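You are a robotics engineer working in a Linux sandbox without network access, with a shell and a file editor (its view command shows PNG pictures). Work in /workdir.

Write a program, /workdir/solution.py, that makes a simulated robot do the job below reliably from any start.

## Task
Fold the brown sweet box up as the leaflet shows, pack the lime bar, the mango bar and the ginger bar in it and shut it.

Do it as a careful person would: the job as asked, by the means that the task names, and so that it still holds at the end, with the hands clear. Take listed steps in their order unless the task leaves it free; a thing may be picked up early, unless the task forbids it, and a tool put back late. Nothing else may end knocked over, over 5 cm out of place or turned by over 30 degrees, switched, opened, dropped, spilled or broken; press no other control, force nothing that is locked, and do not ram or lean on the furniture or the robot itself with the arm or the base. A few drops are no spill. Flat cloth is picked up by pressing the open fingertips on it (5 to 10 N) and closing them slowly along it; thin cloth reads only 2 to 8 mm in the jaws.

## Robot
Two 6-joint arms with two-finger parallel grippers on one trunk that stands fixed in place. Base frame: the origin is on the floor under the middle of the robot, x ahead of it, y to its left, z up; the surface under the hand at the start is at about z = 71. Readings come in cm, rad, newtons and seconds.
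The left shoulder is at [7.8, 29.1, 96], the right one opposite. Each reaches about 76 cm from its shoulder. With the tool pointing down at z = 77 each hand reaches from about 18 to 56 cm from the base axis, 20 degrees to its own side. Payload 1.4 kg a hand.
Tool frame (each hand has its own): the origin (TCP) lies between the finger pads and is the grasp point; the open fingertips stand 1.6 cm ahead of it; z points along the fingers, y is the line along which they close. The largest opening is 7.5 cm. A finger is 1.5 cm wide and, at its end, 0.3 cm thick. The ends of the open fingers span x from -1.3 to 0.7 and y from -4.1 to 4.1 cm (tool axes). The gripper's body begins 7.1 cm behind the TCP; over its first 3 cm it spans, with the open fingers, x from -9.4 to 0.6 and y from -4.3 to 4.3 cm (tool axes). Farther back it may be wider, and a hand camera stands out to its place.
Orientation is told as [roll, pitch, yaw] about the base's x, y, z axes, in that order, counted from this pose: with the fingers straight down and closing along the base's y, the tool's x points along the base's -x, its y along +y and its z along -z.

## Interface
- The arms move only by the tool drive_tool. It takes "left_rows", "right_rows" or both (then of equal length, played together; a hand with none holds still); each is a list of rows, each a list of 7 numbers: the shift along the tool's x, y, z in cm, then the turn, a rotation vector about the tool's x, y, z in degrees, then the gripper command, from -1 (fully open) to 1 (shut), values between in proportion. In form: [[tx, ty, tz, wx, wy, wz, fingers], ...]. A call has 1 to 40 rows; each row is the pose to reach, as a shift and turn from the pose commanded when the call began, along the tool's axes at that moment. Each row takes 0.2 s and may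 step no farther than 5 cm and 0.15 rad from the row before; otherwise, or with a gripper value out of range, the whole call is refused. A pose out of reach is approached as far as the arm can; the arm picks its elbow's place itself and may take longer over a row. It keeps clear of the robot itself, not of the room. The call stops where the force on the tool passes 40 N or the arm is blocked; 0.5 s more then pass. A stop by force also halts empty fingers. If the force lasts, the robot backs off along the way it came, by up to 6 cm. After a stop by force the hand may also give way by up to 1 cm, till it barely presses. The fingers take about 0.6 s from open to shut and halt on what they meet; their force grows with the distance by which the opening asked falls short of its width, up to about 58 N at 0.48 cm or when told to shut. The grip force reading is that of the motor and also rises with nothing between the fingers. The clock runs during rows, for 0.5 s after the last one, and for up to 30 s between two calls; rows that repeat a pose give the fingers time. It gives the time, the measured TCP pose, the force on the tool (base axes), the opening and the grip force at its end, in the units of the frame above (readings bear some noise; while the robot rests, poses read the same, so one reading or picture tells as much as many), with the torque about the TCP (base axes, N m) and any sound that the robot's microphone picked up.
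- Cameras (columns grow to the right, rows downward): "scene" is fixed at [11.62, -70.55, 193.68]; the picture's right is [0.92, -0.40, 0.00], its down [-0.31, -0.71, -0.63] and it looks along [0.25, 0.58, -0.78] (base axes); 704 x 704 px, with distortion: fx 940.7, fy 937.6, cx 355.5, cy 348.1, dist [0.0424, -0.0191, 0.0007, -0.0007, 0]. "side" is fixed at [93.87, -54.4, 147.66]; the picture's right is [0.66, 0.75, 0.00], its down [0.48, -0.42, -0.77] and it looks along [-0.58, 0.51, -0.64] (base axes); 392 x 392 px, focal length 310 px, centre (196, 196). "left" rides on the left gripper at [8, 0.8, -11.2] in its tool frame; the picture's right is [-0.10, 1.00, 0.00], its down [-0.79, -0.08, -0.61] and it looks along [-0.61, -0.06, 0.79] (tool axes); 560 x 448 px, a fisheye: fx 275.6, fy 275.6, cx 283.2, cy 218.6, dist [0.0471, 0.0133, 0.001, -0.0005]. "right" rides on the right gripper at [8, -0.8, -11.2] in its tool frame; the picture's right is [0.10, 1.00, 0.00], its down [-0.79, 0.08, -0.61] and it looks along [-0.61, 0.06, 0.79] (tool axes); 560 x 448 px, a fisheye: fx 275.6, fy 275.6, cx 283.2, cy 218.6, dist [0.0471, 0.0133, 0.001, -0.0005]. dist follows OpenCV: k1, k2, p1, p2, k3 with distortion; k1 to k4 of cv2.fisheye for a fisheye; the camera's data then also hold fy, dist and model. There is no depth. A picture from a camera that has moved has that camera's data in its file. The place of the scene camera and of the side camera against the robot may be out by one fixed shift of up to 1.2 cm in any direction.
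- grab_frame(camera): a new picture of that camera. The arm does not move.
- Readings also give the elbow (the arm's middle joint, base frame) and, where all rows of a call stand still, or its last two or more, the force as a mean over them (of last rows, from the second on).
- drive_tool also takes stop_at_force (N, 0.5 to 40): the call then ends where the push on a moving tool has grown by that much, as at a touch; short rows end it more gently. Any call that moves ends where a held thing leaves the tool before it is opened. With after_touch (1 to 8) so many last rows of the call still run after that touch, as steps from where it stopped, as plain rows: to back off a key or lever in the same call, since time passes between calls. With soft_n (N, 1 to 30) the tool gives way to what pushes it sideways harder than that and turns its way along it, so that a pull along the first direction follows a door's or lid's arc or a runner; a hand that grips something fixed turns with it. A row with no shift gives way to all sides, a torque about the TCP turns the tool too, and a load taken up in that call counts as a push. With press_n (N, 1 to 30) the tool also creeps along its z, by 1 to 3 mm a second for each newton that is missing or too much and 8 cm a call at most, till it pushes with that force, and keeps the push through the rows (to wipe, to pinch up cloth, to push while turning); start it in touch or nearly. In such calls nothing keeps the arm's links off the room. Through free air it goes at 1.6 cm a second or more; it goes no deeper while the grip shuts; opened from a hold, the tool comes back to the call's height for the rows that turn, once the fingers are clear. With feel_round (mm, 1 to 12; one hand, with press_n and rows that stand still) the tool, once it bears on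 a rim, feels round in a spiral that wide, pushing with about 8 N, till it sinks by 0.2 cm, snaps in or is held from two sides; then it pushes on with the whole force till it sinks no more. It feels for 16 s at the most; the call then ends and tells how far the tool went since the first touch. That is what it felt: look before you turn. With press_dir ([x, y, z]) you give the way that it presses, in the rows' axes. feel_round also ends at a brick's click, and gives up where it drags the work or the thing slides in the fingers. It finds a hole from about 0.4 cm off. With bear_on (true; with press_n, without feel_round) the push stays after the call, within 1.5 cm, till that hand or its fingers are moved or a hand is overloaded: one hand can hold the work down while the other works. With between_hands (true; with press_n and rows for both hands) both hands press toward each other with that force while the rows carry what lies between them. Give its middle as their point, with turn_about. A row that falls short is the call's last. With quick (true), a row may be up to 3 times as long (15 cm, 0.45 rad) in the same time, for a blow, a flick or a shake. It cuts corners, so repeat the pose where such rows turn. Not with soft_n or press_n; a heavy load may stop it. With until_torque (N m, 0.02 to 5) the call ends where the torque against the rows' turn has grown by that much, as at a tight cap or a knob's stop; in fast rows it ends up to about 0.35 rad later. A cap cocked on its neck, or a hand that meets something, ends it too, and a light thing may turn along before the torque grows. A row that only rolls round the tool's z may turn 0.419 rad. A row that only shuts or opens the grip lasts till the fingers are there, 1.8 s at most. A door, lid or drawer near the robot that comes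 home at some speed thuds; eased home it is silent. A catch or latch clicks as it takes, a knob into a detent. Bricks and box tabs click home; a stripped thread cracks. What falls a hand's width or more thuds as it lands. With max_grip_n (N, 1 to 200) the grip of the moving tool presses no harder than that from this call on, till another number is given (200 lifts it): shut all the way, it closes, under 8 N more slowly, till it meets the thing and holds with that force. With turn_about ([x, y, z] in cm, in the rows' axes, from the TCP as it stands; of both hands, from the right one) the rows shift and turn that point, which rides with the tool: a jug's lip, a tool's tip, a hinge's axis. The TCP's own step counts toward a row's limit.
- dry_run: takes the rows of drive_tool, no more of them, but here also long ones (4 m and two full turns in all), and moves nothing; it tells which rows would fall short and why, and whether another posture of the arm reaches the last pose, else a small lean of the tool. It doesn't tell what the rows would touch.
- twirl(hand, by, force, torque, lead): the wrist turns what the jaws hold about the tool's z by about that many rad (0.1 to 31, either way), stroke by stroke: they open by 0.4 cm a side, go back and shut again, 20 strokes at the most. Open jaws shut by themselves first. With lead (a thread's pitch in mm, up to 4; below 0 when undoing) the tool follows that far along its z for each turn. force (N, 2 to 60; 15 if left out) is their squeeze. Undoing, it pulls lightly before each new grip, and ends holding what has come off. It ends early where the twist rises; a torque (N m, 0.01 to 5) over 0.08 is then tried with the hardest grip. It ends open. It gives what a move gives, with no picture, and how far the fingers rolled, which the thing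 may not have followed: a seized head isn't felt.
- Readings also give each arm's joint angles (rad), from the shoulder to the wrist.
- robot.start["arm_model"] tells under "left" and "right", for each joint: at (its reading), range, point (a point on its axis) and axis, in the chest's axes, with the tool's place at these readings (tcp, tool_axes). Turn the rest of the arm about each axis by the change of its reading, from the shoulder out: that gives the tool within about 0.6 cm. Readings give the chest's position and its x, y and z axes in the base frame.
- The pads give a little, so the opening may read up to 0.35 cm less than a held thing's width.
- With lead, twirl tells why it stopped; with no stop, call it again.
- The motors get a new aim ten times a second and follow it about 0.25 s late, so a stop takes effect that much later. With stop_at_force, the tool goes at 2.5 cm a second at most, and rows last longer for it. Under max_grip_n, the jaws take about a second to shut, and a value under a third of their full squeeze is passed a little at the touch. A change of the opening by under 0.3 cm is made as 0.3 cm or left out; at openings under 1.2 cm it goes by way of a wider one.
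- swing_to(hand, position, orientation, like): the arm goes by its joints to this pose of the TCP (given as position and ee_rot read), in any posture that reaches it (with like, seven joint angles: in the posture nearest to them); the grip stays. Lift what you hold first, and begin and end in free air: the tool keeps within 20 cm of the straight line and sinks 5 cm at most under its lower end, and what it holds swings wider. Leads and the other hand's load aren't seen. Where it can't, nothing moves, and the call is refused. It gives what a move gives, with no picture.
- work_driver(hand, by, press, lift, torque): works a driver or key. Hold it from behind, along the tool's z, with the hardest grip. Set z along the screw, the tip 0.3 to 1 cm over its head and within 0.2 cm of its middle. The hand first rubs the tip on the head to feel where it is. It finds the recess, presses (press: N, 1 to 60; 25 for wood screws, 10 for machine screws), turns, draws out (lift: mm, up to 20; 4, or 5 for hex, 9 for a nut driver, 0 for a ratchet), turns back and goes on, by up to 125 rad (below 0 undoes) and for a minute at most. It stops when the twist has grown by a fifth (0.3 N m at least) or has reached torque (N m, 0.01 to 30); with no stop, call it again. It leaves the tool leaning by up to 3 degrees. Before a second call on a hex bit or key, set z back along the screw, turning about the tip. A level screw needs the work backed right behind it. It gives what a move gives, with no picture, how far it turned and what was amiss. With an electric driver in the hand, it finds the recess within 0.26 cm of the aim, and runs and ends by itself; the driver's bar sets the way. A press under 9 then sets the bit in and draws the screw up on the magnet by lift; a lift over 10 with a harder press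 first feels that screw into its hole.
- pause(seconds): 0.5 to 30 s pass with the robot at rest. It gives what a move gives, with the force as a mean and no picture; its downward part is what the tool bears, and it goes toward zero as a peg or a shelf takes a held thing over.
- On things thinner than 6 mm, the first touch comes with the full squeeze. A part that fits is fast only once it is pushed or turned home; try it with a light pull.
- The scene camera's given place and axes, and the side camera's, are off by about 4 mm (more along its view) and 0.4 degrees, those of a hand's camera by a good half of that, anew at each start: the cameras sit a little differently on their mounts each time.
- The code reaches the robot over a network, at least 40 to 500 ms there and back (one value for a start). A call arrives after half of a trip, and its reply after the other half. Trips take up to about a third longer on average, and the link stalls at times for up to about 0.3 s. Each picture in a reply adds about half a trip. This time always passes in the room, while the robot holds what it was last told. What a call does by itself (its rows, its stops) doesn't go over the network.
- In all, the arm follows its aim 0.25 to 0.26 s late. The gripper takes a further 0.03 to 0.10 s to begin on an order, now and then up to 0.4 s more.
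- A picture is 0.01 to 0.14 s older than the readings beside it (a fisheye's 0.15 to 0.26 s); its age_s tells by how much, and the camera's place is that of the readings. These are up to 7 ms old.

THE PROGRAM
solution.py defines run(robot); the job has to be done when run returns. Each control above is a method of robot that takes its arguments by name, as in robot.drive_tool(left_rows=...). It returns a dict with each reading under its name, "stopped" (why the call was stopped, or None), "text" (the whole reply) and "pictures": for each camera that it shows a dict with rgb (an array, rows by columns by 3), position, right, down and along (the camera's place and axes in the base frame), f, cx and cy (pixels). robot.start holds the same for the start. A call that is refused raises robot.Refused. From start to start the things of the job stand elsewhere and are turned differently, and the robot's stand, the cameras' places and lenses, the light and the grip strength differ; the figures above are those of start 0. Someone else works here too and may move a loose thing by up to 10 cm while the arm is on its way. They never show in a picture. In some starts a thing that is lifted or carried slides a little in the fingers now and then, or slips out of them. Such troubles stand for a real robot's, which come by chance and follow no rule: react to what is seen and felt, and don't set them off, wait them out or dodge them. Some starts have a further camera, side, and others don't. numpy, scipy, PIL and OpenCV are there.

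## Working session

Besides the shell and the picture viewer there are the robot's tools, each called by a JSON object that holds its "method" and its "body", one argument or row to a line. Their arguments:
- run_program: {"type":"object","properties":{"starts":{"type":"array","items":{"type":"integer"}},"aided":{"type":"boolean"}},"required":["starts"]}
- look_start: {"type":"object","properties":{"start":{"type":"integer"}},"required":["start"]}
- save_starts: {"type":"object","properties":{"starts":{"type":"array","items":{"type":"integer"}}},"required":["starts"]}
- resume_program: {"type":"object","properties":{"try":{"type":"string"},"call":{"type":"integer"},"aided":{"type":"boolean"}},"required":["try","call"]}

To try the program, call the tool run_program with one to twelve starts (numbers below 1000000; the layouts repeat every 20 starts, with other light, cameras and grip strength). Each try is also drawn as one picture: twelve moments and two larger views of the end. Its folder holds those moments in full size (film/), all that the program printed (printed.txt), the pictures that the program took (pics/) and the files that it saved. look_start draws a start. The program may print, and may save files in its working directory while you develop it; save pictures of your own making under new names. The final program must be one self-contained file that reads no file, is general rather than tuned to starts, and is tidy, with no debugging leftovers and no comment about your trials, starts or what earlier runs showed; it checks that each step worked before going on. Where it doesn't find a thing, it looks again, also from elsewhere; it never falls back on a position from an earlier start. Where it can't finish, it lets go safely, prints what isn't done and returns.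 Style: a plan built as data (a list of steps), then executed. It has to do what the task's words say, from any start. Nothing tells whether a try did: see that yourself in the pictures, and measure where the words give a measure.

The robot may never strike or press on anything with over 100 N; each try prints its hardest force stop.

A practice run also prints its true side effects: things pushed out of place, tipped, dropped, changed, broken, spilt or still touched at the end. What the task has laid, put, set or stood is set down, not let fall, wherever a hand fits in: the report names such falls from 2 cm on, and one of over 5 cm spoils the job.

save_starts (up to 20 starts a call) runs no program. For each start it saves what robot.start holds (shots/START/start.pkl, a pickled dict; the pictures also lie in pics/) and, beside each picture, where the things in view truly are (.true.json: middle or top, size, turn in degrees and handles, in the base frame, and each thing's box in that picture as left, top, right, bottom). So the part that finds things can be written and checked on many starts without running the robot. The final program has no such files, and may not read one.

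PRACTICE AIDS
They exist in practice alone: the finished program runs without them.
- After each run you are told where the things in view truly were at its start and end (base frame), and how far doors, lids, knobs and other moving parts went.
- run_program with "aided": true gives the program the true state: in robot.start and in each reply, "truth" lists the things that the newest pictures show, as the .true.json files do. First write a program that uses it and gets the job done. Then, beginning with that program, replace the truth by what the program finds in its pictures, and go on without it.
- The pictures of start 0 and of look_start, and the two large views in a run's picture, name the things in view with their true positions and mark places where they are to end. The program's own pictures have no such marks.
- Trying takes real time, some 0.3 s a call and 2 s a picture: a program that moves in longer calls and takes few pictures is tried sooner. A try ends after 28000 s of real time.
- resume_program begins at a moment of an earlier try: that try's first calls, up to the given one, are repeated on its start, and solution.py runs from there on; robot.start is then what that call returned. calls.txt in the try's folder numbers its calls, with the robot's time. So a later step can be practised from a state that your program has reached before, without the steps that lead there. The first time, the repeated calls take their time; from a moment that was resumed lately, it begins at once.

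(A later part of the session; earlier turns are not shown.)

{"method": "run_program", "body": {
  "starts": [7,8,10,12,13,14,15,17,18,1,5,16],
  "aided": true
}}

```text
start 7: the program ran to its end; ended at 2707 s after 1378 calls; force stops 3, the hardest at 40 N; side effects: none; picture: runs/074_start7/film.png
truly, at the start (base frame, cm): brown sweet box middle [48.1, 16.3, 73.1], turned 14.0 degrees; lime bar middle [42.0, -10.5, 74.7], turned -92.0 degrees; brown sweet box inside top [48.0, 16.4, 73.3], turned 14.0 degrees; mango bar middle [50.0, -10.8, 74.7], turned -92.0 degrees; ginger bar middle [58.0, -11.1, 74.7], turned -92.0 degrees; brown sweet box left side middle [37.9, 13.7, 73.1], turned to -0.0 degrees (shut 90.0, open 0.0); brown sweet box left front ear middle [40.2, 4.3, 73.1], turned to -0.0 degrees (shut 90.0, open 0.0); brown sweet box left back ear middle [35.6, 22.9, 73.1], turned to 0.0 degrees (shut 90.0, open 0.0); brown sweet box front wall middle [50.4, 7.0, 73.1], turned to -0.0 degrees (shut 90.0, open 0.0); brown sweet box back wall middle [45.8, 25.5, 73.1], turned to -0.0 degrees (shut 90.0, open 0.0); brown sweet box wall top middle [51.0, 4.4, 73.1], turned to -0.0 degrees (shut 90.0, open 0.0); brown sweet box left lid wing middle [34.3, 32.2, 73.1], turned to 0.0 degrees (shut 90.0, open 0.0); brown sweet box inner wall middle [51.7, 1.8, 73.1], turned to 0.0 degrees (shut 90.0, open 0.0); sweets board middle [50.0, -10.8, 73.4], turned -92.0 degrees; brown sweet box lid middle [43.6, 34.2, 73.1], turned to 0.0 degrees (shut 90.0, open 0.0); brown sweet box right side middle [58.3, 18.8, 73.1], turned to -0.0 degrees (shut 90.0, open 0.0)
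truly, at the end (base frame, cm): brown sweet box middle [42.5, 10.0, 73.1], turned -19.0 degrees; lime bar middle [47.1, 9.2, 74.1], turned -107.0 degrees; brown sweet box inside top [42.6, 10.2, 73.3], turned -19.0 degrees; mango bar middle [43.4, 11.4, 74.1], turned -103.0 degrees; ginger bar middle [38.7, 11.8, 74.1], turned -106.0 degrees; brown sweet box left lid wing middle [40.7, 27.9, 79.5], turned to 94.3 degrees (shut 90.0, open 0.0); wooden tray middle [28.0, -41.5, 74.1], turned 0.0 degrees; brown sweet box lid flap middle [49.7, 30.9, 83.8], turned to 63.7 degrees (shut 90.0, open 0.0); brown sweet box lid middle [48.1, 26.2, 77.9], turned to 28.8 degrees (shut 90.0, open 0.0); brown sweet box left back ear middle [39.6, 18.5, 75.5], turned to 84.0 degrees (shut 90.0, open 0.0); brown sweet box left side middle [34.8, 12.7, 75.5], turned to 89.7 degrees (shut 90.0, open 0.0); brown sweet box back wall middle [45.6, 19.0, 73.5], turned to 8.5 degrees (shut 90.0, open 0.0); brown sweet box right lid wing middle [55.3, 22.9, 79.5], turned to 83.7 degrees (shut 90.0, open 0.0); brown sweet box right back ear middle [50.2, 15.0, 75.6], turned to 82.3 degrees (shut 90.0, open 0.0); brown sweet box left front ear middle [35.4, 5.3, 75.5], turned to 89.6 degrees (shut 90.0, open 0.0); brown sweet box wall top middle [40.3, 3.6, 77.9], turned to 79.3 degrees (shut 90.0, open 0.0)
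truly, parts that move: brown sweet box left side turns from 90 (shut) to 0 (open) degrees: -0 at the start, -0 to 148.3 on the way, 89.7 at the end; brown sweet box left front ear turns from 90 (shut) to 0 (open) degrees: -0 at the start, -34.3 to 144.6 on the way, 89.6 at the end; brown sweet box left back ear turns from 90 (shut) to 0 (open) degrees: 0 at the start, -34.2 to 145.4 on the way, 84 at the end; brown sweet box front wall turns from 90 (shut) to 0 (open) degrees: -0 at the start, -0.2 to 90.7 on the way, 89.5 at the end; brown sweet box back wall turns from 90 (shut) to 0 (open) degrees: -0 at the start, -0.1 to 90.6 on the way, 8.5 at the end; brown sweet box wall top turns from 90 (shut) to 0 (open) degrees: -0 at the start, -0.6 to 81.5 on the way, 79.3 at the end; brown sweet box left lid wing turns from 90 (shut) to 0 (open) degrees: 0 at the start, 0 to 160.8 on the way, 94.3 at the end; brown sweet box inner wall turns from 90 (shut) to 0 (open) degrees: 0 at the start, 0 to 144.9 on the way, 99.7 at the end
real s 3620 cpu 251

start 8: the program ran to its end; ended at 2316 s after 1073 calls; force stops 4, the hardest at 40 N; side effects: none; picture: runs/074_start8/film.png
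truly, at the start (base frame, cm): brown sweet box middle [47.3, 16.3, 73.1], turned 5.0 degrees; lime bar middle [43.4, -11.0, 74.7], turned -88.0 degrees; brown sweet box inside top [47.3, 16.4, 73.3], turned 5.0 degrees; mango bar middle [51.4, -10.7, 74.7], turned -88.0 degrees; ginger bar middle [59.4, -10.4, 74.7], turned -88.0 degrees; brown sweet box left side middle [36.8, 15.3, 73.1], turned to -0.0 degrees (shut 90.0, open 0.0); brown sweet box left front ear middle [37.7, 5.6, 73.1], turned to -0.0 degrees (shut 90.0, open 0.0); brown sweet box left back ear middle [36.0, 24.8, 73.1], turned to 0.0 degrees (shut 90.0, open 0.0); brown sweet box front wall middle [48.1, 6.8, 73.1], turned to -0.0 degrees (shut 90.0, open 0.0); brown sweet box back wall middle [46.5, 25.8, 73.1], turned to -0.0 degrees (shut 90.0, open 0.0); brown sweet box wall top middle [48.4, 4.1, 73.1], turned to -0.0 degrees (shut 90.0, open 0.0); sweets board middle [51.4, -10.7, 73.4], turned -88.0 degrees; brown sweet box inner wall middle [48.6, 1.5, 73.1], turned to 0.0 degrees (shut 90.0, open 0.0); brown sweet box left lid wing middle [36.2, 34.2, 73.1], turned to 0.0 degrees (shut 90.0, open 0.0); brown sweet box right side middle [57.8, 17.2, 73.1], turned to -0.0 degrees (shut 90.0, open 0.0); brown sweet box lid middle [45.7, 34.7, 73.1], turned to 0.0 degrees (shut 90.0, open 0.0)
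truly, at the end (base frame, cm): brown sweet box middle [42.0, 10.7, 73.1], turned -13.0 degrees; lime bar middle [46.1, 10.1, 74.1], turned -103.0 degrees; brown sweet box inside top [42.0, 10.8, 73.3], turned -13.0 degrees; ginger bar middle [37.8, 12.6, 74.1], turned -103.0 degrees; wooden tray middle [28.0, -41.5, 74.1], turned 0.0 degrees; brown sweet box left back ear middle [38.2, 18.6, 75.5], turned to 89.7 degrees (shut 90.0, open 0.0); brown sweet box back wall middle [43.6, 17.7, 75.5], turned to 87.5 degrees (shut 90.0, open 0.0); brown sweet box left lid wing middle [34.7, 12.8, 75.8], turned to 92.8 degrees (shut 90.0, open 0.0); brown sweet box left side middle [34.0, 12.5, 75.5], turned to 89.6 degrees (shut 90.0, open 0.0); brown sweet box lid middle [42.1, 11.3, 77.6], turned to 94.7 degrees (shut 90.0, open 0.0); brown sweet box right back ear middle [48.9, 16.1, 75.5], turned to 89.7 degrees (shut 90.0, open 0.0); brown sweet box left front ear middle [35.3, 5.2, 75.5], turned to 89.6 degrees (shut 90.0, open 0.0); brown sweet box wall top middle [40.4, 4.0, 77.9], turned to 81.3 degrees (shut 90.0, open 0.0); brown sweet box right lid wing middle [49.7, 9.4, 75.8], turned to 87.7 degrees (shut 90.0, open 0.0); brown sweet box lid flap middle [40.6, 4.8, 75.4], turned to 85.0 degrees (shut 90.0, open 0.0); sweets board middle [51.4, -10.7, 73.4], turned -88.0 degrees
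truly, parts that move: brown sweet box left side turns from 90 (shut) to 0 (open) degrees: -0 at the start, -0 to 150.3 on the way, 89.6 at the end; brown sweet box left front ear turns from 90 (shut) to 0 (open) degrees: -0 at the start, -42.7 to 151.3 on the way, 89.6 at the end; brown sweet box left back ear turns from 90 (shut) to 0 (open) degrees: 0 at the start, -42.6 to 145.1 on the way, 89.7 at the end; brown sweet box front wall turns from 90 (shut) to 0 (open) degrees: -0 at the start, -0.2 to 91.8 on the way, 89.5 at the end; brown sweet box back wall turns from 90 (shut) to 0 (open) degrees: -0 at the start, -0.3 to 90.6 on the way, 87.5 at the end; brown sweet box wall top turns from 90 (shut) to 0 (open) degrees: -0 at the start, -0.4 to 83.4 on the way, 81.3 at the end; brown sweet box inner wall turns from 90 (shut) to 0 (open) degrees: 0 at the start, 0 to 146.3 on the way, 97.8 at the end; brown sweet box left lid wing turns from 90 (shut) to 0 (open) degrees: 0 at the start, 0 to 158.9 on the way, 92.8 at the end
real s 2994 cpu 102

start 10: the program ran to its end; ended at 2341 s after 1223 calls; force stops 1, the hardest at 40 N; side effects: none; picture: runs/074_start10/film.png
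truly, at the start (base frame, cm): brown sweet box middle [46.0, 16.8, 73.1], turned -2.0 degrees; lime bar middle [40.3, -12.1, 74.7], turned -85.0 degrees; brown sweet box inside top [46.0, 17.0, 73.3], turned -2.0 degrees; mango bar middle [48.3, -11.4, 74.7], turned -85.0 degrees; ginger bar middle [56.3, -10.7, 74.7], turned -85.0 degrees; brown sweet box left side middle [35.5, 17.1, 73.1], turned to -0.0 degrees (shut 90.0, open 0.0); brown sweet box left front ear middle [35.2, 7.4, 73.1], turned to -0.0 degrees (shut 90.0, open 0.0); brown sweet box left back ear middle [35.7, 26.6, 73.1], turned to 0.0 degrees (shut 90.0, open 0.0); brown sweet box front wall middle [45.7, 7.3, 73.1], turned to -0.0 degrees (shut 90.0, open 0.0); brown sweet box back wall middle [46.2, 26.4, 73.1], turned to -0.0 degrees (shut 90.0, open 0.0); brown sweet box wall top middle [45.6, 4.6, 73.1], turned to -0.0 degrees (shut 90.0, open 0.0); brown sweet box inner wall middle [45.6, 2.0, 73.1], turned to 0.0 degrees (shut 90.0, open 0.0); brown sweet box left lid wing middle [37.0, 35.9, 73.1], turned to 0.0 degrees (shut 90.0, open 0.0); brown sweet box right side middle [56.5, 16.6, 73.1], turned to -0.0 degrees (shut 90.0, open 0.0); brown sweet box lid middle [46.5, 35.4, 73.1], turned to 0.0 degrees (shut 90.0, open 0.0); brown sweet box right front ear middle [56.2, 6.8, 73.1], turned to -0.0 degrees (shut 90.0, open 0.0)
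truly, at the end (base frame, cm): brown sweet box middle [41.2, 10.8, 73.1], turned -14.0 degrees; lime bar middle [45.4, 10.2, 74.1], turned -103.0 degrees; brown sweet box inside top [41.3, 11.0, 73.3], turned -14.0 degrees; mango bar middle [41.3, 11.3, 74.1], turned -102.0 degrees; ginger bar middle [36.9, 12.6, 74.1], turned -102.0 degrees; brown sweet box left lid wing middle [35.7, 20.0, 83.5], turned to 95.1 degrees (shut 90.0, open 0.0); wooden tray middle [28.0, -41.5, 74.1], turned 0.0 degrees; brown sweet box lid flap middle [42.9, 17.8, 91.0], turned to 53.2 degrees (shut 90.0, open 0.0); brown sweet box lid middle [43.5, 20.0, 83.4], turned to 44.8 degrees (shut 90.0, open 0.0); brown sweet box left back ear middle [37.5, 18.9, 75.6], turned to 86.0 degrees (shut 90.0, open 0.0); brown sweet box back wall middle [43.3, 19.2, 75.0], turned to 50.7 degrees (shut 90.0, open 0.0); brown sweet box left side middle [33.3, 12.7, 75.5], turned to 88.7 degrees (shut 90.0, open 0.0); brown sweet box right lid wing middle [50.5, 16.5, 83.5], turned to 92.4 degrees (shut 90.0, open 0.0); brown sweet box right back ear middle [48.3, 16.2, 75.6], turned to 87.6 degrees (shut 90.0, open 0.0); brown sweet box left front ear middle [34.5, 5.4, 75.6], turned to 89.7 degrees (shut 90.0, open 0.0); brown sweet box wall top middle [39.6, 4.1, 77.9], turned to 81.6 degrees (shut 90.0, open 0.0)
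truly, parts that move: brown sweet box left side turns from 90 (shut) to 0 (open) degrees: -0 at the start, -0 to 150.8 on the way, 88.7 at the end; brown sweet box left front ear turns from 90 (shut) to 0 (open) degrees: -0 at the start, -44.4 to 148.5 on the way, 89.7 at the end; brown sweet box left back ear turns from 90 (shut) to 0 (open) degrees: 0 at the start, -44.4 to 140.2 on the way, 86 at the end; brown sweet box front wall turns from 90 (shut) to 0 (open) degrees: -0 at the start, -0.3 to 90.6 on the way, 89.4 at the end; brown sweet box back wall turns from 90 (shut) to 0 (open) degrees: -0 at the start, -5.6 to 90.6 on the way, 50.7 at the end; brown sweet box wall top turns from 90 (shut) to 0 (open) degrees: -0 at the start, -0.4 to 83.4 on the way, 81.6 at the end; brown sweet box inner wall turns from 90 (shut) to 0 (open) degrees: 0 at the start, 0 to 135.6 on the way, 97.4 at the end; brown sweet box left lid wing turns from 90 (shut) to 0 (open) degrees: 0 at the start, 0 to 163.9 on the way, 95.1 at the end
real s 3090 cpu 153

start 12: the program ran to its end; ended at 1323 s after 596 calls; force stops 0; side effects: none; picture: runs/074_start12/film.png
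truly, at the start (base frame, cm): brown sweet box middle [50.0, 15.2, 73.1], turned 22.0 degrees; lime bar middle [45.8, -11.1, 74.7], turned -93.0 degrees; brown sweet box inside top [50.0, 15.4, 73.3], turned 22.0 degrees; mango bar middle [53.8, -11.6, 74.7], turned -93.0 degrees; ginger bar middle [61.8, -12.0, 74.7], turned -93.0 degrees; brown sweet box left back ear middle [36.8, 20.2, 73.1], turned to 0.0 degrees (shut 90.0, open 0.0); brown sweet box left side middle [40.2, 11.3, 73.1], turned to -0.0 degrees (shut 90.0, open 0.0); brown sweet box left lid wing middle [34.3, 29.2, 73.1], turned to 0.0 degrees (shut 90.0, open 0.0); brown sweet box back wall middle [46.5, 24.1, 73.1], turned to -0.0 degrees (shut 90.0, open 0.0); brown sweet box left front ear middle [43.8, 2.3, 73.1], turned to -0.0 degrees (shut 90.0, open 0.0); brown sweet box lid middle [43.2, 32.4, 73.1], turned to 0.0 degrees (shut 90.0, open 0.0); brown sweet box front wall middle [53.5, 6.3, 73.1], turned to -0.0 degrees (shut 90.0, open 0.0); sweets board middle [53.8, -11.6, 73.4], turned -93.0 degrees; brown sweet box wall top middle [54.5, 3.8, 73.1], turned to -0.0 degrees (shut 90.0, open 0.0); brown sweet box right back ear middle [56.3, 27.9, 73.1], turned to 0.0 degrees (shut 90.0, open 0.0); brown sweet box lid flap middle [40.1, 40.4, 73.1], turned to 0.0 degrees (shut 90.0, open 0.0)
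truly, at the end (base frame, cm): brown sweet box middle [39.8, 17.5, 73.2], turned -11.0 degrees; lime bar middle [45.8, -11.1, 74.7], turned -93.0 degrees; brown sweet box inside top [39.8, 17.6, 73.3], turned -11.0 degrees; mango bar middle [53.8, -11.6, 74.7], turned -93.0 degrees; ginger bar middle [61.8, -12.0, 74.7], turned -93.0 degrees; brown sweet box left lid wing middle [34.1, 37.8, 73.2], turned to 0.0 degrees (shut 90.0, open 0.0); wooden tray middle [28.0, -41.5, 74.1], turned 0.0 degrees; brown sweet box left back ear middle [35.5, 25.5, 75.7], turned to 85.1 degrees (shut 90.0, open 0.0); brown sweet box lid middle [43.3, 35.7, 73.2], turned to -0.0 degrees (shut 90.0, open 0.0); brown sweet box lid flap middle [44.9, 44.1, 73.1], turned to 0.0 degrees (shut 90.0, open 0.0); brown sweet box left side middle [31.6, 19.1, 75.5], turned to 85.1 degrees (shut 90.0, open 0.0); brown sweet box back wall middle [41.6, 26.8, 73.2], turned to 0.0 degrees (shut 90.0, open 0.0); brown sweet box right back ear middle [47.2, 23.0, 76.1], turned to 89.4 degrees (shut 90.0, open 0.0); brown sweet box right lid wing middle [52.7, 34.2, 73.2], turned to 0.0 degrees (shut 90.0, open 0.0); brown sweet box left front ear middle [33.1, 11.7, 75.7], turned to 88.4 degrees (shut 90.0, open 0.0); brown sweet box right side middle [48.4, 15.8, 75.4], turned to 75.6 degrees (shut 90.0, open 0.0)
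truly, parts that move: brown sweet box left back ear turns from 90 (shut) to 0 (open) degrees: 0 at the start, -45.3 to 146.6 on the way, 85.1 at the end; brown sweet box left side turns from 90 (shut) to 0 (open) degrees: -0 at the start, -0 to 150.9 on the way, 85.1 at the end; brown sweet box left lid wing turns from 90 (shut) to 0 (open) degrees: 0 at the start, 0 to 0 on the way, 0 at the end; brown sweet box back wall turns from 90 (shut) to 0 (open) degrees: -0 at the start, -0 to 0.1 on the way, 0 at the end; brown sweet box left front ear turns from 90 (shut) to 0 (open) degrees: -0 at the start, -45.4 to 152.1 on the way, 88.4 at the end; brown sweet box lid turns from 90 (shut) to 0 (open) degrees: 0 at the start, -0.1 to 0.1 on the way, -0 at the end; brown sweet box front wall turns from 90 (shut) to 0 (open) degrees: -0 at the start, -0.2 to 0.8 on the way, 0.3 at the end; brown sweet box wall top turns from 90 (shut) to 0 (open) degrees: -0 at the start, -4.4 to 2.6 on the way, -1.1 at the end
real s 1766 cpu 88

start 13: the program ran to its end; ended at 2527 s after 1131 calls; force stops 3, the hardest at 40 N; side effects: bar ginger was dropped, not set down; ginger bar was let fall 5 cm into its place; picture: runs/074_start13/film.png
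truly, at the start (base frame, cm): brown sweet box middle [45.6, 13.5, 73.1], turned -21.0 degrees; lime bar middle [45.4, -12.8, 74.7], turned -88.0 degrees; brown sweet box inside top [45.7, 13.7, 73.3], turned -21.0 degrees; mango bar middle [53.4, -12.5, 74.7], turned -88.0 degrees; ginger bar middle [61.4, -12.2, 74.7], turned -88.0 degrees; brown sweet box left front ear middle [32.3, 8.2, 73.1], turned to -0.0 degrees (shut 90.0, open 0.0); brown sweet box left side middle [35.8, 17.3, 73.1], turned to -0.0 degrees (shut 90.0, open 0.0); brown sweet box front wall middle [42.2, 4.6, 73.1], turned to -0.0 degrees (shut 90.0, open 0.0); brown sweet box wall top middle [41.2, 2.1, 73.1], turned to -0.0 degrees (shut 90.0, open 0.0); brown sweet box inner wall middle [40.3, -0.3, 73.1], turned to 0.0 degrees (shut 90.0, open 0.0); brown sweet box left back ear middle [39.3, 26.1, 73.1], turned to 0.0 degrees (shut 90.0, open 0.0); wooden tray middle [28.0, -41.5, 74.1], turned 0.0 degrees; brown sweet box back wall middle [49.1, 22.4, 73.1], turned to -0.0 degrees (shut 90.0, open 0.0); brown sweet box right front ear middle [51.9, 0.6, 73.1], turned to -0.0 degrees (shut 90.0, open 0.0); brown sweet box right side middle [55.4, 9.7, 73.1], turned to -0.0 degrees (shut 90.0, open 0.0); brown sweet box left lid wing middle [43.6, 34.5, 73.1], turned to 0.0 degrees (shut 90.0, open 0.0)
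truly, at the end (base frame, cm): brown sweet box middle [41.0, 11.4, 73.1], turned -14.0 degrees; lime bar middle [46.0, 10.2, 74.1], turned -104.0 degrees; brown sweet box inside top [41.0, 11.5, 73.3], turned -14.0 degrees; mango bar middle [41.2, 10.9, 74.1], turned -100.0 degrees; ginger bar middle [36.8, 13.3, 74.1], turned -91.0 degrees; brown sweet box left lid wing middle [37.4, 28.2, 81.5], turned to 97.0 degrees (shut 90.0, open 0.0); brown sweet box lid flap middle [46.1, 32.2, 85.7], turned to 61.6 degrees (shut 90.0, open 0.0); wooden tray middle [28.0, -41.5, 74.1], turned 0.0 degrees; brown sweet box lid middle [44.9, 27.2, 79.9], turned to -1.3 degrees (shut 90.0, open 0.0); brown sweet box left back ear middle [37.2, 19.1, 75.4], turned to 95.3 degrees (shut 90.0, open 0.0); brown sweet box right lid wing middle [52.1, 24.6, 81.5], turned to 92.0 degrees (shut 90.0, open 0.0); brown sweet box back wall middle [43.1, 20.2, 74.6], turned to 37.1 degrees (shut 90.0, open 0.0); brown sweet box left side middle [33.1, 13.3, 75.5], turned to 91.1 degrees (shut 90.0, open 0.0); brown sweet box right back ear middle [48.1, 16.8, 75.6], turned to 86.7 degrees (shut 90.0, open 0.0); brown sweet box left front ear middle [34.3, 6.0, 75.4], turned to 89.6 degrees (shut 90.0, open 0.0); brown sweet box wall top middle [39.4, 4.7, 77.9], turned to 80.1 degrees (shut 90.0, open 0.0)
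truly, parts that move: brown sweet box left front ear turns from 90 (shut) to 0 (open) degrees: -0 at the start, -53.5 to 151.2 on the way, 89.6 at the end; brown sweet box left side turns from 90 (shut) to 0 (open) degrees: -0 at the start, -0 to 153.2 on the way, 91.1 at the end; brown sweet box front wall turns from 90 (shut) to 0 (open) degrees: -0 at the start, -0.1 to 90.6 on the way, 89.5 at the end; brown sweet box wall top turns from 90 (shut) to 0 (open) degrees: -0 at the start, -0.7 to 82.3 on the way, 80.1 at the end; brown sweet box inner wall turns from 90 (shut) to 0 (open) degrees: 0 at the start, 0 to 143.5 on the way, 98.9 at the end; brown sweet box left back ear turns from 90 (shut) to 0 (open) degrees: 0 at the start, -53.5 to 163.8 on the way, 95.3 at the end; brown sweet box back wall turns from 90 (shut) to 0 (open) degrees: -0 at the start, -0.5 to 90.6 on the way, 37.1 at the end; brown sweet box right front ear turns from 90 (shut) to 0 (open) degrees: -0 at the start, -1.3 to 148.9 on the way, 89.6 at the end
real s 3254 cpu 141

start 14: the program ran to its end; ended at 1445 s after 661 calls; force stops 2, the hardest at 40 N; side effects: none; picture: runs/074_start14/film.png
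truly, at the start (base frame, cm): brown sweet box middle [47.3, 15.4, 73.1], turned 10.0 degrees; lime bar middle [42.4, -11.0, 74.7], turned -91.0 degrees; brown sweet box inside top [47.3, 15.5, 73.3], turned 10.0 degrees; mango bar middle [50.4, -11.2, 74.7], turned -91.0 degrees; ginger bar middle [58.4, -11.3, 74.7], turned -91.0 degrees; sweets board middle [50.4, -11.2, 73.4], turned -91.0 degrees; brown sweet box left side middle [36.9, 13.6, 73.1], turned to -0.0 degrees (shut 90.0, open 0.0); brown sweet box left front ear middle [38.6, 4.0, 73.1], turned to -0.0 degrees (shut 90.0, open 0.0); brown sweet box left back ear middle [35.4, 22.9, 73.1], turned to 0.0 degrees (shut 90.0, open 0.0); brown sweet box inner wall middle [49.8, 0.7, 73.1], turned to 0.0 degrees (shut 90.0, open 0.0); brown sweet box wall top middle [49.4, 3.3, 73.1], turned to -0.0 degrees (shut 90.0, open 0.0); brown sweet box front wall middle [48.9, 6.0, 73.1], turned to -0.0 degrees (shut 90.0, open 0.0); brown sweet box back wall middle [45.7, 24.7, 73.1], turned to -0.0 degrees (shut 90.0, open 0.0); brown sweet box left lid wing middle [34.8, 32.3, 73.1], turned to 0.0 degrees (shut 90.0, open 0.0); wooden tray middle [28.0, -41.5, 74.1], turned 0.0 degrees; brown sweet box lid middle [44.2, 33.6, 73.1], turned to 0.0 degrees (shut 90.0, open 0.0)
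truly, at the end (base frame, cm): brown sweet box middle [39.8, 17.5, 73.2], turned -8.0 degrees; lime bar middle [42.4, -11.0, 74.7], turned -91.0 degrees; brown sweet box inside top [39.8, 17.7, 73.3], turned -8.0 degrees; mango bar middle [50.4, -11.2, 74.7], turned -91.0 degrees; ginger bar middle [58.4, -11.3, 74.7], turned -91.0 degrees; brown sweet box left lid wing middle [33.1, 37.5, 73.2], turned to 0.2 degrees (shut 90.0, open 0.0); wooden tray middle [28.0, -41.5, 74.1], turned 0.0 degrees; brown sweet box left back ear middle [35.0, 25.3, 75.8], turned to 86.6 degrees (shut 90.0, open 0.0); brown sweet box lid middle [42.4, 35.9, 73.2], turned to -0.0 degrees (shut 90.0, open 0.0); brown sweet box lid flap middle [43.6, 44.3, 73.2], turned to 0.0 degrees (shut 90.0, open 0.0); brown sweet box back wall middle [41.1, 27.0, 73.2], turned to 0.0 degrees (shut 90.0, open 0.0); brown sweet box left side middle [31.4, 18.7, 75.5], turned to 83.3 degrees (shut 90.0, open 0.0); brown sweet box right back ear middle [46.8, 23.4, 76.1], turned to 89.4 degrees (shut 90.0, open 0.0); brown sweet box right lid wing middle [51.8, 34.8, 73.2], turned to 0.1 degrees (shut 90.0, open 0.0); brown sweet box left front ear middle [33.2, 11.2, 75.8], turned to 82.5 degrees (shut 90.0, open 0.0); brown sweet box right side middle [48.4, 16.3, 75.4], turned to 75.3 degrees (shut 90.0, open 0.0)
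truly, parts that move: brown sweet box left side turns from 90 (shut) to 0 (open) degrees: -0 at the start, -0 to 147.3 on the way, 83.3 at the end; brown sweet box left front ear turns from 90 (shut) to 0 (open) degrees: -0 at the start, -30.3 to 141.9 on the way, 82.5 at the end; brown sweet box left back ear turns from 90 (shut) to 0 (open) degrees: 0 at the start, -30.2 to 149.2 on the way, 86.6 at the end; brown sweet box inner wall turns from 90 (shut) to 0 (open) degrees: 0 at the start, 0 to 52.7 on the way, 23.8 at the end; brown sweet box wall top turns from 90 (shut) to 0 (open) degrees: -0 at the start, -2.9 to 2.2 on the way, -0.6 at the end; brown sweet box front wall turns from 90 (shut) to 0 (open) degrees: -0 at the start, -0.2 to 0.9 on the way, 0.1 at the end; brown sweet box back wall turns from 90 (shut) to 0 (open) degrees: -0 at the start, -1.1 to 0.4 on the way, 0 at the end; brown sweet box left lid wing turns from 90 (shut) to 0 (open) degrees: 0 at the start, 0 to 0.2 on the way, 0.2 at the end
real s 1869 cpu 55

start 15: the program ran to its end; ended at 2522 s after 1299 calls; force stops 2, the hardest at 40 N; side effects: none; picture: runs/074_start15/film.png
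truly, at the start (base frame, cm): brown sweet box middle [47.9, 16.3, 73.1], turned -13.0 degrees; lime bar middle [40.5, -10.7, 74.7], turned -93.0 degrees; brown sweet box inside top [48.0, 16.4, 73.3], turned -13.0 degrees; mango bar middle [48.5, -11.1, 74.7], turned -93.0 degrees; ginger bar middle [56.5, -11.5, 74.7], turned -93.0 degrees; brown sweet box left side middle [37.7, 18.6, 73.1], turned to -0.0 degrees (shut 90.0, open 0.0); brown sweet box left front ear middle [35.5, 9.1, 73.1], turned to -0.0 degrees (shut 90.0, open 0.0); brown sweet box left back ear middle [39.8, 27.9, 73.1], turned to 0.0 degrees (shut 90.0, open 0.0); sweets board middle [48.5, -11.1, 73.4], turned -93.0 degrees; brown sweet box inner wall middle [44.6, 1.8, 73.1], turned to 0.0 degrees (shut 90.0, open 0.0); brown sweet box front wall middle [45.8, 7.0, 73.1], turned to -0.0 degrees (shut 90.0, open 0.0); brown sweet box wall top middle [45.2, 4.4, 73.1], turned to -0.0 degrees (shut 90.0, open 0.0); brown sweet box back wall middle [50.1, 25.5, 73.1], turned to -0.0 degrees (shut 90.0, open 0.0); brown sweet box left lid wing middle [42.9, 36.7, 73.1], turned to 0.0 degrees (shut 90.0, open 0.0); brown sweet box lid middle [52.1, 34.3, 73.1], turned to 0.0 degrees (shut 90.0, open 0.0); brown sweet box right front ear middle [55.9, 4.4, 73.1], turned to -0.0 degrees (shut 90.0, open 0.0)
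truly, at the end (base frame, cm): brown sweet box middle [42.4, 10.5, 73.1], turned -14.0 degrees; lime bar middle [46.9, 9.7, 74.1], turned -104.0 degrees; brown sweet box inside top [42.4, 10.6, 73.3], turned -14.0 degrees; mango bar middle [42.6, 10.8, 74.1], turned -103.0 degrees; ginger bar middle [38.3, 12.2, 74.1], turned -105.0 degrees; brown sweet box left lid wing middle [37.4, 21.6, 83.9], turned to 94.1 degrees (shut 90.0, open 0.0); wooden tray middle [28.0, -41.5, 74.1], turned 0.0 degrees; brown sweet box lid flap middle [45.1, 21.1, 91.3], turned to 49.6 degrees (shut 90.0, open 0.0); brown sweet box lid middle [45.2, 21.3, 83.3], turned to 32.1 degrees (shut 90.0, open 0.0); brown sweet box left back ear middle [38.8, 18.6, 75.5], turned to 86.5 degrees (shut 90.0, open 0.0); brown sweet box back wall middle [44.5, 18.9, 74.9], turned to 49.4 degrees (shut 90.0, open 0.0); brown sweet box right lid wing middle [52.1, 17.8, 83.9], turned to 92.6 degrees (shut 90.0, open 0.0); brown sweet box left side middle [34.5, 12.5, 75.5], turned to 89.5 degrees (shut 90.0, open 0.0); brown sweet box right back ear middle [49.5, 15.9, 75.6], turned to 85.8 degrees (shut 90.0, open 0.0); brown sweet box left front ear middle [35.6, 5.1, 75.5], turned to 89.6 degrees (shut 90.0, open 0.0); sweets board middle [48.5, -11.1, 73.4], turned -93.0 degrees
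truly, parts that move: brown sweet box left side turns from 90 (shut) to 0 (open) degrees: -0 at the start, -0 to 149.8 on the way, 89.5 at the end; brown sweet box left front ear turns from 90 (shut) to 0 (open) degrees: -0 at the start, -32.8 to 143.1 on the way, 89.6 at the end; brown sweet box left back ear turns from 90 (shut) to 0 (open) degrees: 0 at the start, -33.4 to 144.3 on the way, 86.5 at the end; brown sweet box inner wall turns from 90 (shut) to 0 (open) degrees: 0 at the start, 0 to 150.5 on the way, 98.4 at the end; brown sweet box front wall turns from 90 (shut) to 0 (open) degrees: -0 at the start, -0.2 to 91 on the way, 89.5 at the end; brown sweet box wall top turns from 90 (shut) to 0 (open) degrees: -0 at the start, -0.3 to 82.8 on the way, 80.6 at the end; brown sweet box back wall turns from 90 (shut) to 0 (open) degrees: -0 at the start, -0.4 to 90.6 on the way, 49.4 at the end; brown sweet box left lid wing turns from 90 (shut) to 0 (open) degrees: 0 at the start, 0 to 161.6 on the way, 94.1 at the end
real s 3387 cpu 183

start 17: the program ran to its end; ended at 2754 s after 1335 calls; force stops 3, the hardest at 40 N; side effects: none; picture: runs/074_start17/film.png
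truly, at the start (base frame, cm): brown sweet box middle [46.3, 17.1, 73.1], turned -4.0 degrees; lime bar middle [43.8, -12.4, 74.7], turned -91.0 degrees; brown sweet box inside top [46.3, 17.3, 73.3], turned -4.0 degrees; mango bar middle [51.8, -12.5, 74.7], turned -91.0 degrees; ginger bar middle [59.8, -12.6, 74.7], turned -91.0 degrees; wooden tray middle [28.0, -41.5, 74.1], turned 0.0 degrees; brown sweet box left side middle [35.8, 17.9, 73.1], turned to -0.0 degrees (shut 90.0, open 0.0); brown sweet box left front ear middle [35.1, 8.1, 73.1], turned to -0.0 degrees (shut 90.0, open 0.0); brown sweet box left back ear middle [36.5, 27.3, 73.1], turned to 0.0 degrees (shut 90.0, open 0.0); brown sweet box front wall middle [45.6, 7.6, 73.1], turned to -0.0 degrees (shut 90.0, open 0.0); brown sweet box wall top middle [45.4, 4.9, 73.1], turned to -0.0 degrees (shut 90.0, open 0.0); brown sweet box inner wall middle [45.3, 2.3, 73.1], turned to 0.0 degrees (shut 90.0, open 0.0); brown sweet box back wall middle [47.0, 26.6, 73.1], turned to -0.0 degrees (shut 90.0, open 0.0); brown sweet box left lid wing middle [38.2, 36.6, 73.1], turned to 0.0 degrees (shut 90.0, open 0.0); brown sweet box right side middle [56.8, 16.4, 73.1], turned to -0.0 degrees (shut 90.0, open 0.0); brown sweet box right front ear middle [56.1, 6.7, 73.1], turned to -0.0 degrees (shut 90.0, open 0.0)
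truly, at the end (base frame, cm): brown sweet box middle [41.6, 10.3, 73.1], turned -13.0 degrees; lime bar middle [45.2, 9.8, 74.1], turned -103.0 degrees; brown sweet box inside top [41.6, 10.5, 73.3], turned -13.0 degrees; mango bar middle [41.2, 10.9, 74.1], turned -104.0 degrees; ginger bar middle [37.5, 11.9, 74.1], turned -104.0 degrees; brown sweet box left lid wing middle [37.5, 26.4, 80.7], turned to 95.0 degrees (shut 90.0, open 0.0); brown sweet box lid flap middle [45.9, 28.9, 86.2], turned to 68.2 degrees (shut 90.0, open 0.0); wooden tray middle [28.0, -41.5, 74.1], turned 0.0 degrees; brown sweet box lid middle [45.2, 25.8, 79.3], turned to 39.4 degrees (shut 90.0, open 0.0); brown sweet box left back ear middle [37.8, 18.4, 75.5], turned to 85.1 degrees (shut 90.0, open 0.0); brown sweet box right lid wing middle [52.1, 23.0, 80.7], turned to 98.5 degrees (shut 90.0, open 0.0); brown sweet box back wall middle [43.7, 19.6, 73.6], turned to 12.0 degrees (shut 90.0, open 0.0); brown sweet box left side middle [33.6, 12.2, 75.5], turned to 90.3 degrees (shut 90.0, open 0.0); brown sweet box right back ear middle [48.5, 15.7, 75.6], turned to 89.8 degrees (shut 90.0, open 0.0); brown sweet box left front ear middle [34.9, 4.9, 75.5], turned to 89.6 degrees (shut 90.0, open 0.0); brown sweet box wall top middle [40.0, 3.7, 77.9], turned to 80.7 degrees (shut 90.0, open 0.0)
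truly, parts that move: brown sweet box left side turns from 90 (shut) to 0 (open) degrees: -0 at the start, -0 to 149.2 on the way, 90.3 at the end; brown sweet box left front ear turns from 90 (shut) to 0 (open) degrees: -0 at the start, -30.8 to 147.7 on the way, 89.6 at the end; brown sweet box left back ear turns from 90 (shut) to 0 (open) degrees: 0 at the start, -31.4 to 146.3 on the way, 85.1 at the end; brown sweet box front wall turns from 90 (shut) to 0 (open) degrees: -0 at the start, -0.1 to 90.7 on the way, 89.5 at the end; brown sweet box wall top turns from 90 (shut) to 0 (open) degrees: -0 at the start, -0.6 to 82.9 on the way, 80.7 at the end; brown sweet box inner wall turns from 90 (shut) to 0 (open) degrees: 0 at the start, 0 to 143.1 on the way, 98.4 at the end; brown sweet box back wall turns from 90 (shut) to 0 (open) degrees: -0 at the start, -0.4 to 90.6 on the way, 12 at the end; brown sweet box left lid wing turns from 90 (shut) to 0 (open) degrees: 0 at the start, 0 to 162.6 on the way, 95 at the end
real s 3551 cpu 195

start 18: the program ran to its end; ended at 958 s after 465 calls; force stops 1, the hardest at 40 N; side effects: none; picture: runs/074_start18/film.png
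truly, at the start (base frame, cm): brown sweet box middle [49.3, 19.5, 73.1], turned 3.0 degrees; lime bar middle [40.8, -12.0, 74.7], turned -83.0 degrees; brown sweet box inside top [49.3, 19.7, 73.3], turned 3.0 degrees; mango bar middle [48.7, -11.1, 74.7], turned -83.0 degrees; ginger bar middle [56.7, -10.2, 74.7], turned -83.0 degrees; brown sweet box left side middle [38.8, 18.9, 73.1], turned to -0.0 degrees (shut 90.0, open 0.0); brown sweet box left front ear middle [39.4, 9.2, 73.1], turned to -0.0 degrees (shut 90.0, open 0.0); brown sweet box left back ear middle [38.3, 28.4, 73.1], turned to 0.0 degrees (shut 90.0, open 0.0); wooden tray middle [28.0, -41.5, 74.1], turned 0.0 degrees; brown sweet box front wall middle [49.9, 10.0, 73.1], turned to -0.0 degrees (shut 90.0, open 0.0); brown sweet box back wall middle [48.8, 29.0, 73.1], turned to -0.0 degrees (shut 90.0, open 0.0); brown sweet box wall top middle [50.0, 7.3, 73.1], turned to -0.0 degrees (shut 90.0, open 0.0); brown sweet box inner wall middle [50.2, 4.6, 73.1], turned to 0.0 degrees (shut 90.0, open 0.0); brown sweet box left lid wing middle [38.8, 37.8, 73.1], turned to 0.0 degrees (shut 90.0, open 0.0); brown sweet box right side middle [59.8, 20.1, 73.1], turned to -0.0 degrees (shut 90.0, open 0.0); brown sweet box lid middle [48.3, 38.0, 73.1], turned to 0.0 degrees (shut 90.0, open 0.0)
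truly, at the end (base frame, cm): brown sweet box middle [39.5, 18.1, 73.2], turned -9.0 degrees; lime bar middle [40.8, -12.0, 74.7], turned -83.0 degrees; brown sweet box inside top [39.6, 18.3, 73.3], turned -9.0 degrees; mango bar middle [48.7, -11.1, 74.7], turned -83.0 degrees; ginger bar middle [56.7, -10.2, 74.7], turned -83.0 degrees; brown sweet box left lid wing middle [33.0, 38.1, 73.2], turned to 0.0 degrees (shut 90.0, open 0.0); wooden tray middle [28.0, -41.5, 74.1], turned 0.0 degrees; brown sweet box left back ear middle [35.1, 25.9, 75.6], turned to 85.0 degrees (shut 90.0, open 0.0); brown sweet box lid middle [42.3, 36.4, 73.1], turned to 0.0 degrees (shut 90.0, open 0.0); brown sweet box lid flap middle [43.6, 44.8, 73.1], turned to 0.0 degrees (shut 90.0, open 0.0); brown sweet box left side middle [31.4, 19.3, 75.5], turned to 88.3 degrees (shut 90.0, open 0.0); brown sweet box back wall middle [41.0, 27.5, 73.2], turned to -0.0 degrees (shut 90.0, open 0.0); brown sweet box right back ear middle [49.2, 26.2, 75.5], turned to 5.3 degrees (shut 90.0, open 0.0); brown sweet box right lid wing middle [51.8, 35.3, 73.2], turned to 0.0 degrees (shut 90.0, open 0.0); brown sweet box left front ear middle [28.8, 10.1, 75.5], turned to -23.4 degrees (shut 90.0, open 0.0); brown sweet box right side middle [48.0, 16.8, 75.5], turned to 80.4 degrees (shut 90.0, open 0.0)
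truly, parts that move: brown sweet box left side turns from 90 (shut) to 0 (open) degrees: -0 at the start, -0 to 151.5 on the way, 88.3 at the end; brown sweet box left front ear turns from 90 (shut) to 0 (open) degrees: -0 at the start, -47.5 to 0.2 on the way, -23.4 at the end; brown sweet box left back ear turns from 90 (shut) to 0 (open) degrees: 0 at the start, -47.5 to 146.9 on the way, 85 at the end; brown sweet box front wall turns from 90 (shut) to 0 (open) degrees: -0 at the start, -0.1 to 0.8 on the way, 0.7 at the end; brown sweet box back wall turns from 90 (shut) to 0 (open) degrees: -0 at the start, -0.6 to -0 on the way, -0 at the end; brown sweet box wall top turns from 90 (shut) to 0 (open) degrees: -0 at the start, -0.3 to 4 on the way, -0.1 at the end; brown sweet box inner wall turns from 90 (shut) to 0 (open) degrees: 0 at the start, -0.1 to 51.7 on the way, 26.8 at the end; brown sweet box left lid wing turns from 90 (shut) to 0 (open) degrees: 0 at the start, 0 to 0 on the way, 0 at the end
real s 1263 cpu 52

start 1: the program ran to its end; ended at 2552 s after 1389 calls; force stops 2, the hardest at 40 N; side effects: none; picture: runs/074_start1/film.png
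truly, at the start (base frame, cm): brown sweet box middle [48.5, 18.4, 73.1], turned -6.0 degrees; lime bar middle [40.9, -11.4, 74.7], turned -91.0 degrees; brown sweet box inside top [48.5, 18.5, 73.3], turned -6.0 degrees; mango bar middle [48.9, -11.4, 74.7], turned -91.0 degrees; ginger bar middle [56.9, -11.5, 74.7], turned -91.0 degrees; brown sweet box left side middle [38.0, 19.6, 73.1], turned to -0.0 degrees (shut 90.0, open 0.0); brown sweet box left front ear middle [36.9, 9.9, 73.1], turned to -0.0 degrees (shut 90.0, open 0.0); brown sweet box left back ear middle [39.1, 29.0, 73.1], turned to 0.0 degrees (shut 90.0, open 0.0); sweets board middle [48.9, -11.4, 73.4], turned -91.0 degrees; brown sweet box front wall middle [47.4, 8.9, 73.1], turned to -0.0 degrees (shut 90.0, open 0.0); brown sweet box wall top middle [47.1, 6.2, 73.1], turned to -0.0 degrees (shut 90.0, open 0.0); brown sweet box back wall middle [49.5, 27.8, 73.1], turned to -0.0 degrees (shut 90.0, open 0.0); brown sweet box inner wall middle [46.8, 3.6, 73.1], turned to 0.0 degrees (shut 90.0, open 0.0); brown sweet box left lid wing middle [41.2, 38.2, 73.1], turned to 0.0 degrees (shut 90.0, open 0.0); brown sweet box right side middle [58.9, 17.2, 73.1], turned to -0.0 degrees (shut 90.0, open 0.0); brown sweet box lid middle [50.6, 36.8, 73.1], turned to 0.0 degrees (shut 90.0, open 0.0)
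truly, at the end (base frame, cm): brown sweet box middle [44.3, 10.8, 73.1], turned -13.0 degrees; lime bar middle [48.8, 10.2, 74.1], turned -103.0 degrees; brown sweet box inside top [44.4, 10.9, 73.3], turned -13.0 degrees; mango bar middle [44.8, 11.1, 74.1], turned -101.0 degrees; ginger bar middle [40.2, 12.2, 74.1], turned -102.0 degrees; wooden tray middle [28.0, -41.5, 74.1], turned 0.0 degrees; brown sweet box left back ear middle [40.5, 18.7, 75.5], turned to 89.5 degrees (shut 90.0, open 0.0); brown sweet box back wall middle [46.0, 17.8, 75.5], turned to 87.5 degrees (shut 90.0, open 0.0); brown sweet box left lid wing middle [37.2, 12.9, 75.7], turned to 96.6 degrees (shut 90.0, open 0.0); brown sweet box left side middle [36.4, 12.6, 75.5], turned to 89.7 degrees (shut 90.0, open 0.0); brown sweet box lid middle [44.5, 11.4, 77.5], turned to 95.3 degrees (shut 90.0, open 0.0); brown sweet box right back ear middle [51.3, 16.2, 75.5], turned to 89.7 degrees (shut 90.0, open 0.0); sweets board middle [48.9, -11.4, 73.4], turned -91.0 degrees; brown sweet box left front ear middle [37.7, 5.3, 75.5], turned to 89.6 degrees (shut 90.0, open 0.0); brown sweet box wall top middle [42.8, 4.1, 77.9], turned to 80.0 degrees (shut 90.0, open 0.0); brown sweet box right lid wing middle [52.0, 9.5, 75.7], turned to 90.2 degrees (shut 90.0, open 0.0)
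truly, parts that move: brown sweet box left side turns from 90 (shut) to 0 (open) degrees: -0 at the start, -0 to 149.4 on the way, 89.7 at the end; brown sweet box left front ear turns from 90 (shut) to 0 (open) degrees: -0 at the start, -31.3 to 149.7 on the way, 89.6 at the end; brown sweet box left back ear turns from 90 (shut) to 0 (open) degrees: 0 at the start, -31.9 to 145.5 on the way, 89.5 at the end; brown sweet box front wall turns from 90 (shut) to 0 (open) degrees: -0 at the start, -0.2 to 90.6 on the way, 89.5 at the end; brown sweet box wall top turns from 90 (shut) to 0 (open) degrees: -0 at the start, -0.6 to 82 on the way, 80 at the end; brown sweet box back wall turns from 90 (shut) to 0 (open) degrees: -0 at the start, -0.3 to 90.6 on the way, 87.5 at the end; brown sweet box inner wall turns from 90 (shut) to 0 (open) degrees: 0 at the start, 0 to 141.1 on the way, 99 at the end; brown sweet box left lid wing turns from 90 (shut) to 0 (open) degrees: 0 at the start, 0 to 165.1 on the way, 96.6 at the end
real s 3209 cpu 110

start 5: the program ran to its end; ended at 2570 s after 1316 calls; force stops 1, the hardest at 40 N; side effects: none; picture: runs/074_start5/film.png
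truly, at the start (base frame, cm): brown sweet box middle [47.7, 19.6, 73.1], turned -20.0 degrees; lime bar middle [43.9, -11.5, 74.7], turned -91.0 degrees; brown sweet box inside top [47.7, 19.8, 73.3], turned -20.0 degrees; mango bar middle [51.9, -11.6, 74.7], turned -91.0 degrees; ginger bar middle [59.9, -11.7, 74.7], turned -91.0 degrees; wooden tray middle [28.0, -41.5, 74.1], turned 0.0 degrees; brown sweet box left front ear middle [34.5, 14.0, 73.1], turned to -0.0 degrees (shut 90.0, open 0.0); brown sweet box left side middle [37.7, 23.1, 73.1], turned to -0.0 degrees (shut 90.0, open 0.0); brown sweet box wall top middle [43.6, 8.1, 73.1], turned to -0.0 degrees (shut 90.0, open 0.0); brown sweet box front wall middle [44.5, 10.6, 73.1], turned to -0.0 degrees (shut 90.0, open 0.0); brown sweet box inner wall middle [42.7, 5.6, 73.1], turned to 0.0 degrees (shut 90.0, open 0.0); brown sweet box left back ear middle [40.9, 32.1, 73.1], turned to 0.0 degrees (shut 90.0, open 0.0); brown sweet box right front ear middle [54.3, 6.9, 73.1], turned to -0.0 degrees (shut 90.0, open 0.0); brown sweet box back wall middle [50.8, 28.6, 73.1], turned to -0.0 degrees (shut 90.0, open 0.0); brown sweet box right side middle [57.6, 16.1, 73.1], turned to -0.0 degrees (shut 90.0, open 0.0); brown sweet box left lid wing middle [45.0, 40.5, 73.1], turned to 0.0 degrees (shut 90.0, open 0.0)
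truly, at the end (base frame, cm): brown sweet box middle [41.8, 11.7, 73.1], turned -14.0 degrees; lime bar middle [45.9, 10.7, 74.1], turned -105.0 degrees; brown sweet box inside top [41.8, 11.8, 73.3], turned -14.0 degrees; mango bar middle [42.0, 11.6, 74.1], turned -103.0 degrees; ginger bar middle [37.6, 12.9, 74.1], turned -103.0 degrees; brown sweet box left lid wing middle [37.5, 25.6, 82.5], turned to 94.4 degrees (shut 90.0, open 0.0); brown sweet box lid flap middle [45.6, 26.7, 89.0], turned to 62.4 degrees (shut 90.0, open 0.0); wooden tray middle [28.0, -41.5, 74.1], turned 0.0 degrees; brown sweet box lid middle [45.2, 25.2, 81.5], turned to 38.0 degrees (shut 90.0, open 0.0); brown sweet box left back ear middle [38.0, 19.9, 75.7], turned to 84.7 degrees (shut 90.0, open 0.0); brown sweet box right lid wing middle [52.2, 21.9, 82.5], turned to 92.3 degrees (shut 90.0, open 0.0); brown sweet box back wall middle [44.0, 20.6, 74.3], turned to 28.3 degrees (shut 90.0, open 0.0); brown sweet box left side middle [33.7, 13.7, 75.5], turned to 86.3 degrees (shut 90.0, open 0.0); brown sweet box right back ear middle [48.8, 16.8, 75.6], turned to 92.1 degrees (shut 90.0, open 0.0); brown sweet box left front ear middle [29.2, 6.5, 75.3], turned to -63.5 degrees (shut 90.0, open 0.0); brown sweet box wall top middle [40.1, 5.0, 77.9], turned to 79.6 degrees (shut 90.0, open 0.0)
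truly, parts that move: brown sweet box left front ear turns from 90 (shut) to 0 (open) degrees: -0 at the start, -63.5 to 1.4 on the way, -63.5 at the end; brown sweet box left side turns from 90 (shut) to 0 (open) degrees: -0 at the start, -0 to 150.2 on the way, 86.3 at the end; brown sweet box wall top turns from 90 (shut) to 0 (open) degrees: -0 at the start, -0.3 to 81.7 on the way, 79.6 at the end; brown sweet box front wall turns from 90 (shut) to 0 (open) degrees: -0 at the start, -0.1 to 90.8 on the way, 89.4 at the end; brown sweet box inner wall turns from 90 (shut) to 0 (open) degrees: 0 at the start, 0 to 145 on the way, 99.4 at the end; brown sweet box left back ear turns from 90 (shut) to 0 (open) degrees: 0 at the start, -42 to 146.4 on the way, 84.7 at the end; brown sweet box right front ear turns from 90 (shut) to 0 (open) degrees: -0 at the start, -3.4 to 149.7 on the way, 89.6 at the end; brown sweet box back wall turns from 90 (shut) to 0 (open) degrees: -0 at the start, -0.4 to 91.1 on the way, 28.3 at the end
real s 3333 cpu 268

start 16: the program ran to its end; ended at 2448 s after 1269 calls; force stops 2, the hardest at 46 N; side effects: none; picture: runs/074_start16/film.png
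truly, at the start (base frame, cm): brown sweet box middle [46.3, 16.4, 73.1], turned 31.0 degrees; lime bar middle [45.4, -12.5, 74.7], turned -88.0 degrees; brown sweet box inside top [46.2, 16.6, 73.3], turned 31.0 degrees; mango bar middle [53.4, -12.3, 74.7], turned -88.0 degrees; ginger bar middle [61.4, -12.0, 74.7], turned -88.0 degrees; brown sweet box left back ear middle [32.4, 19.2, 73.1], turned to 0.0 degrees (shut 90.0, open 0.0); brown sweet box left side middle [37.2, 11.1, 73.1], turned to 0.0 degrees (shut 90.0, open 0.0); brown sweet box back wall middle [41.4, 24.6, 73.1], turned to -0.0 degrees (shut 90.0, open 0.0); brown sweet box left lid wing middle [28.6, 27.8, 73.1], turned to 0.0 degrees (shut 90.0, open 0.0); wooden tray middle [28.0, -41.5, 74.1], turned 0.0 degrees; brown sweet box left front ear middle [42.2, 2.7, 73.1], turned to -0.0 degrees (shut 90.0, open 0.0); brown sweet box lid middle [36.9, 32.4, 73.1], turned to -0.0 degrees (shut 90.0, open 0.0); brown sweet box front wall middle [51.1, 8.2, 73.1], turned to -0.0 degrees (shut 90.0, open 0.0); brown sweet box wall top middle [52.5, 5.9, 73.1], turned to -0.0 degrees (shut 90.0, open 0.0); brown sweet box right back ear middle [50.5, 29.9, 73.1], turned to 0.0 degrees (shut 90.0, open 0.0); brown sweet box right side middle [55.3, 21.8, 73.1], turned to -0.0 degrees (shut 90.0, open 0.0)
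truly, at the end (base frame, cm): brown sweet box middle [40.9, 12.0, 73.1], turned -11.0 degrees; lime bar middle [45.6, 11.2, 74.1], turned -99.0 degrees; brown sweet box inside top [41.0, 12.1, 73.3], turned -11.0 degrees; mango bar middle [41.5, 12.6, 74.1], turned -101.0 degrees; ginger bar middle [36.7, 13.1, 74.1], turned -104.0 degrees; brown sweet box left lid wing middle [35.4, 24.9, 83.1], turned to 85.3 degrees (shut 90.0, open 0.0); brown sweet box lid flap middle [43.6, 26.1, 90.0], turned to 55.8 degrees (shut 90.0, open 0.0); wooden tray middle [28.0, -41.5, 74.1], turned 0.0 degrees; brown sweet box lid middle [43.4, 25.0, 82.2], turned to 34.2 degrees (shut 90.0, open 0.0); brown sweet box left back ear middle [36.8, 19.9, 75.5], turned to 86.3 degrees (shut 90.0, open 0.0); brown sweet box right lid wing middle [50.6, 22.0, 83.1], turned to 92.3 degrees (shut 90.0, open 0.0); brown sweet box back wall middle [42.6, 20.9, 74.5], turned to 36.1 degrees (shut 90.0, open 0.0); brown sweet box left side middle [33.0, 13.5, 75.5], turned to 90.6 degrees (shut 90.0, open 0.0); brown sweet box right back ear middle [47.7, 17.8, 75.6], turned to 86.0 degrees (shut 90.0, open 0.0); brown sweet box left front ear middle [34.6, 6.2, 75.5], turned to 89.6 degrees (shut 90.0, open 0.0); brown sweet box wall top middle [39.7, 5.2, 77.9], turned to 79.4 degrees (shut 90.0, open 0.0)
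truly, parts that move: brown sweet box left back ear turns from 90 (shut) to 0 (open) degrees: 0 at the start, -28.4 to 145.8 on the way, 86.3 at the end; brown sweet box left side turns from 90 (shut) to 0 (open) degrees: 0 at the start, 0 to 146.9 on the way, 90.6 at the end; brown sweet box back wall turns from 90 (shut) to 0 (open) degrees: -0 at the start, -0.1 to 90.6 on the way, 36.1 at the end; brown sweet box left lid wing turns from 90 (shut) to 0 (open) degrees: 0 at the start, 0 to 160.3 on the way, 85.3 at the end; brown sweet box left front ear turns from 90 (shut) to 0 (open) degrees: -0 at the start, -28.5 to 145.2 on the way, 89.6 at the end; brown sweet box lid turns from 90 (shut) to 0 (open) degrees: -0 at the start, -0.6 to 79 on the way, 34.2 at the end; brown sweet box front wall turns from 90 (shut) to 0 (open) degrees: -0 at the start, -0.6 to 90.9 on the way, 89.5 at the end; brown sweet box wall top turns from 90 (shut) to 0 (open) degrees: -0 at the start, -0.8 to 81.8 on the way, 79.4 at the end
real s 3292 cpu 223
```

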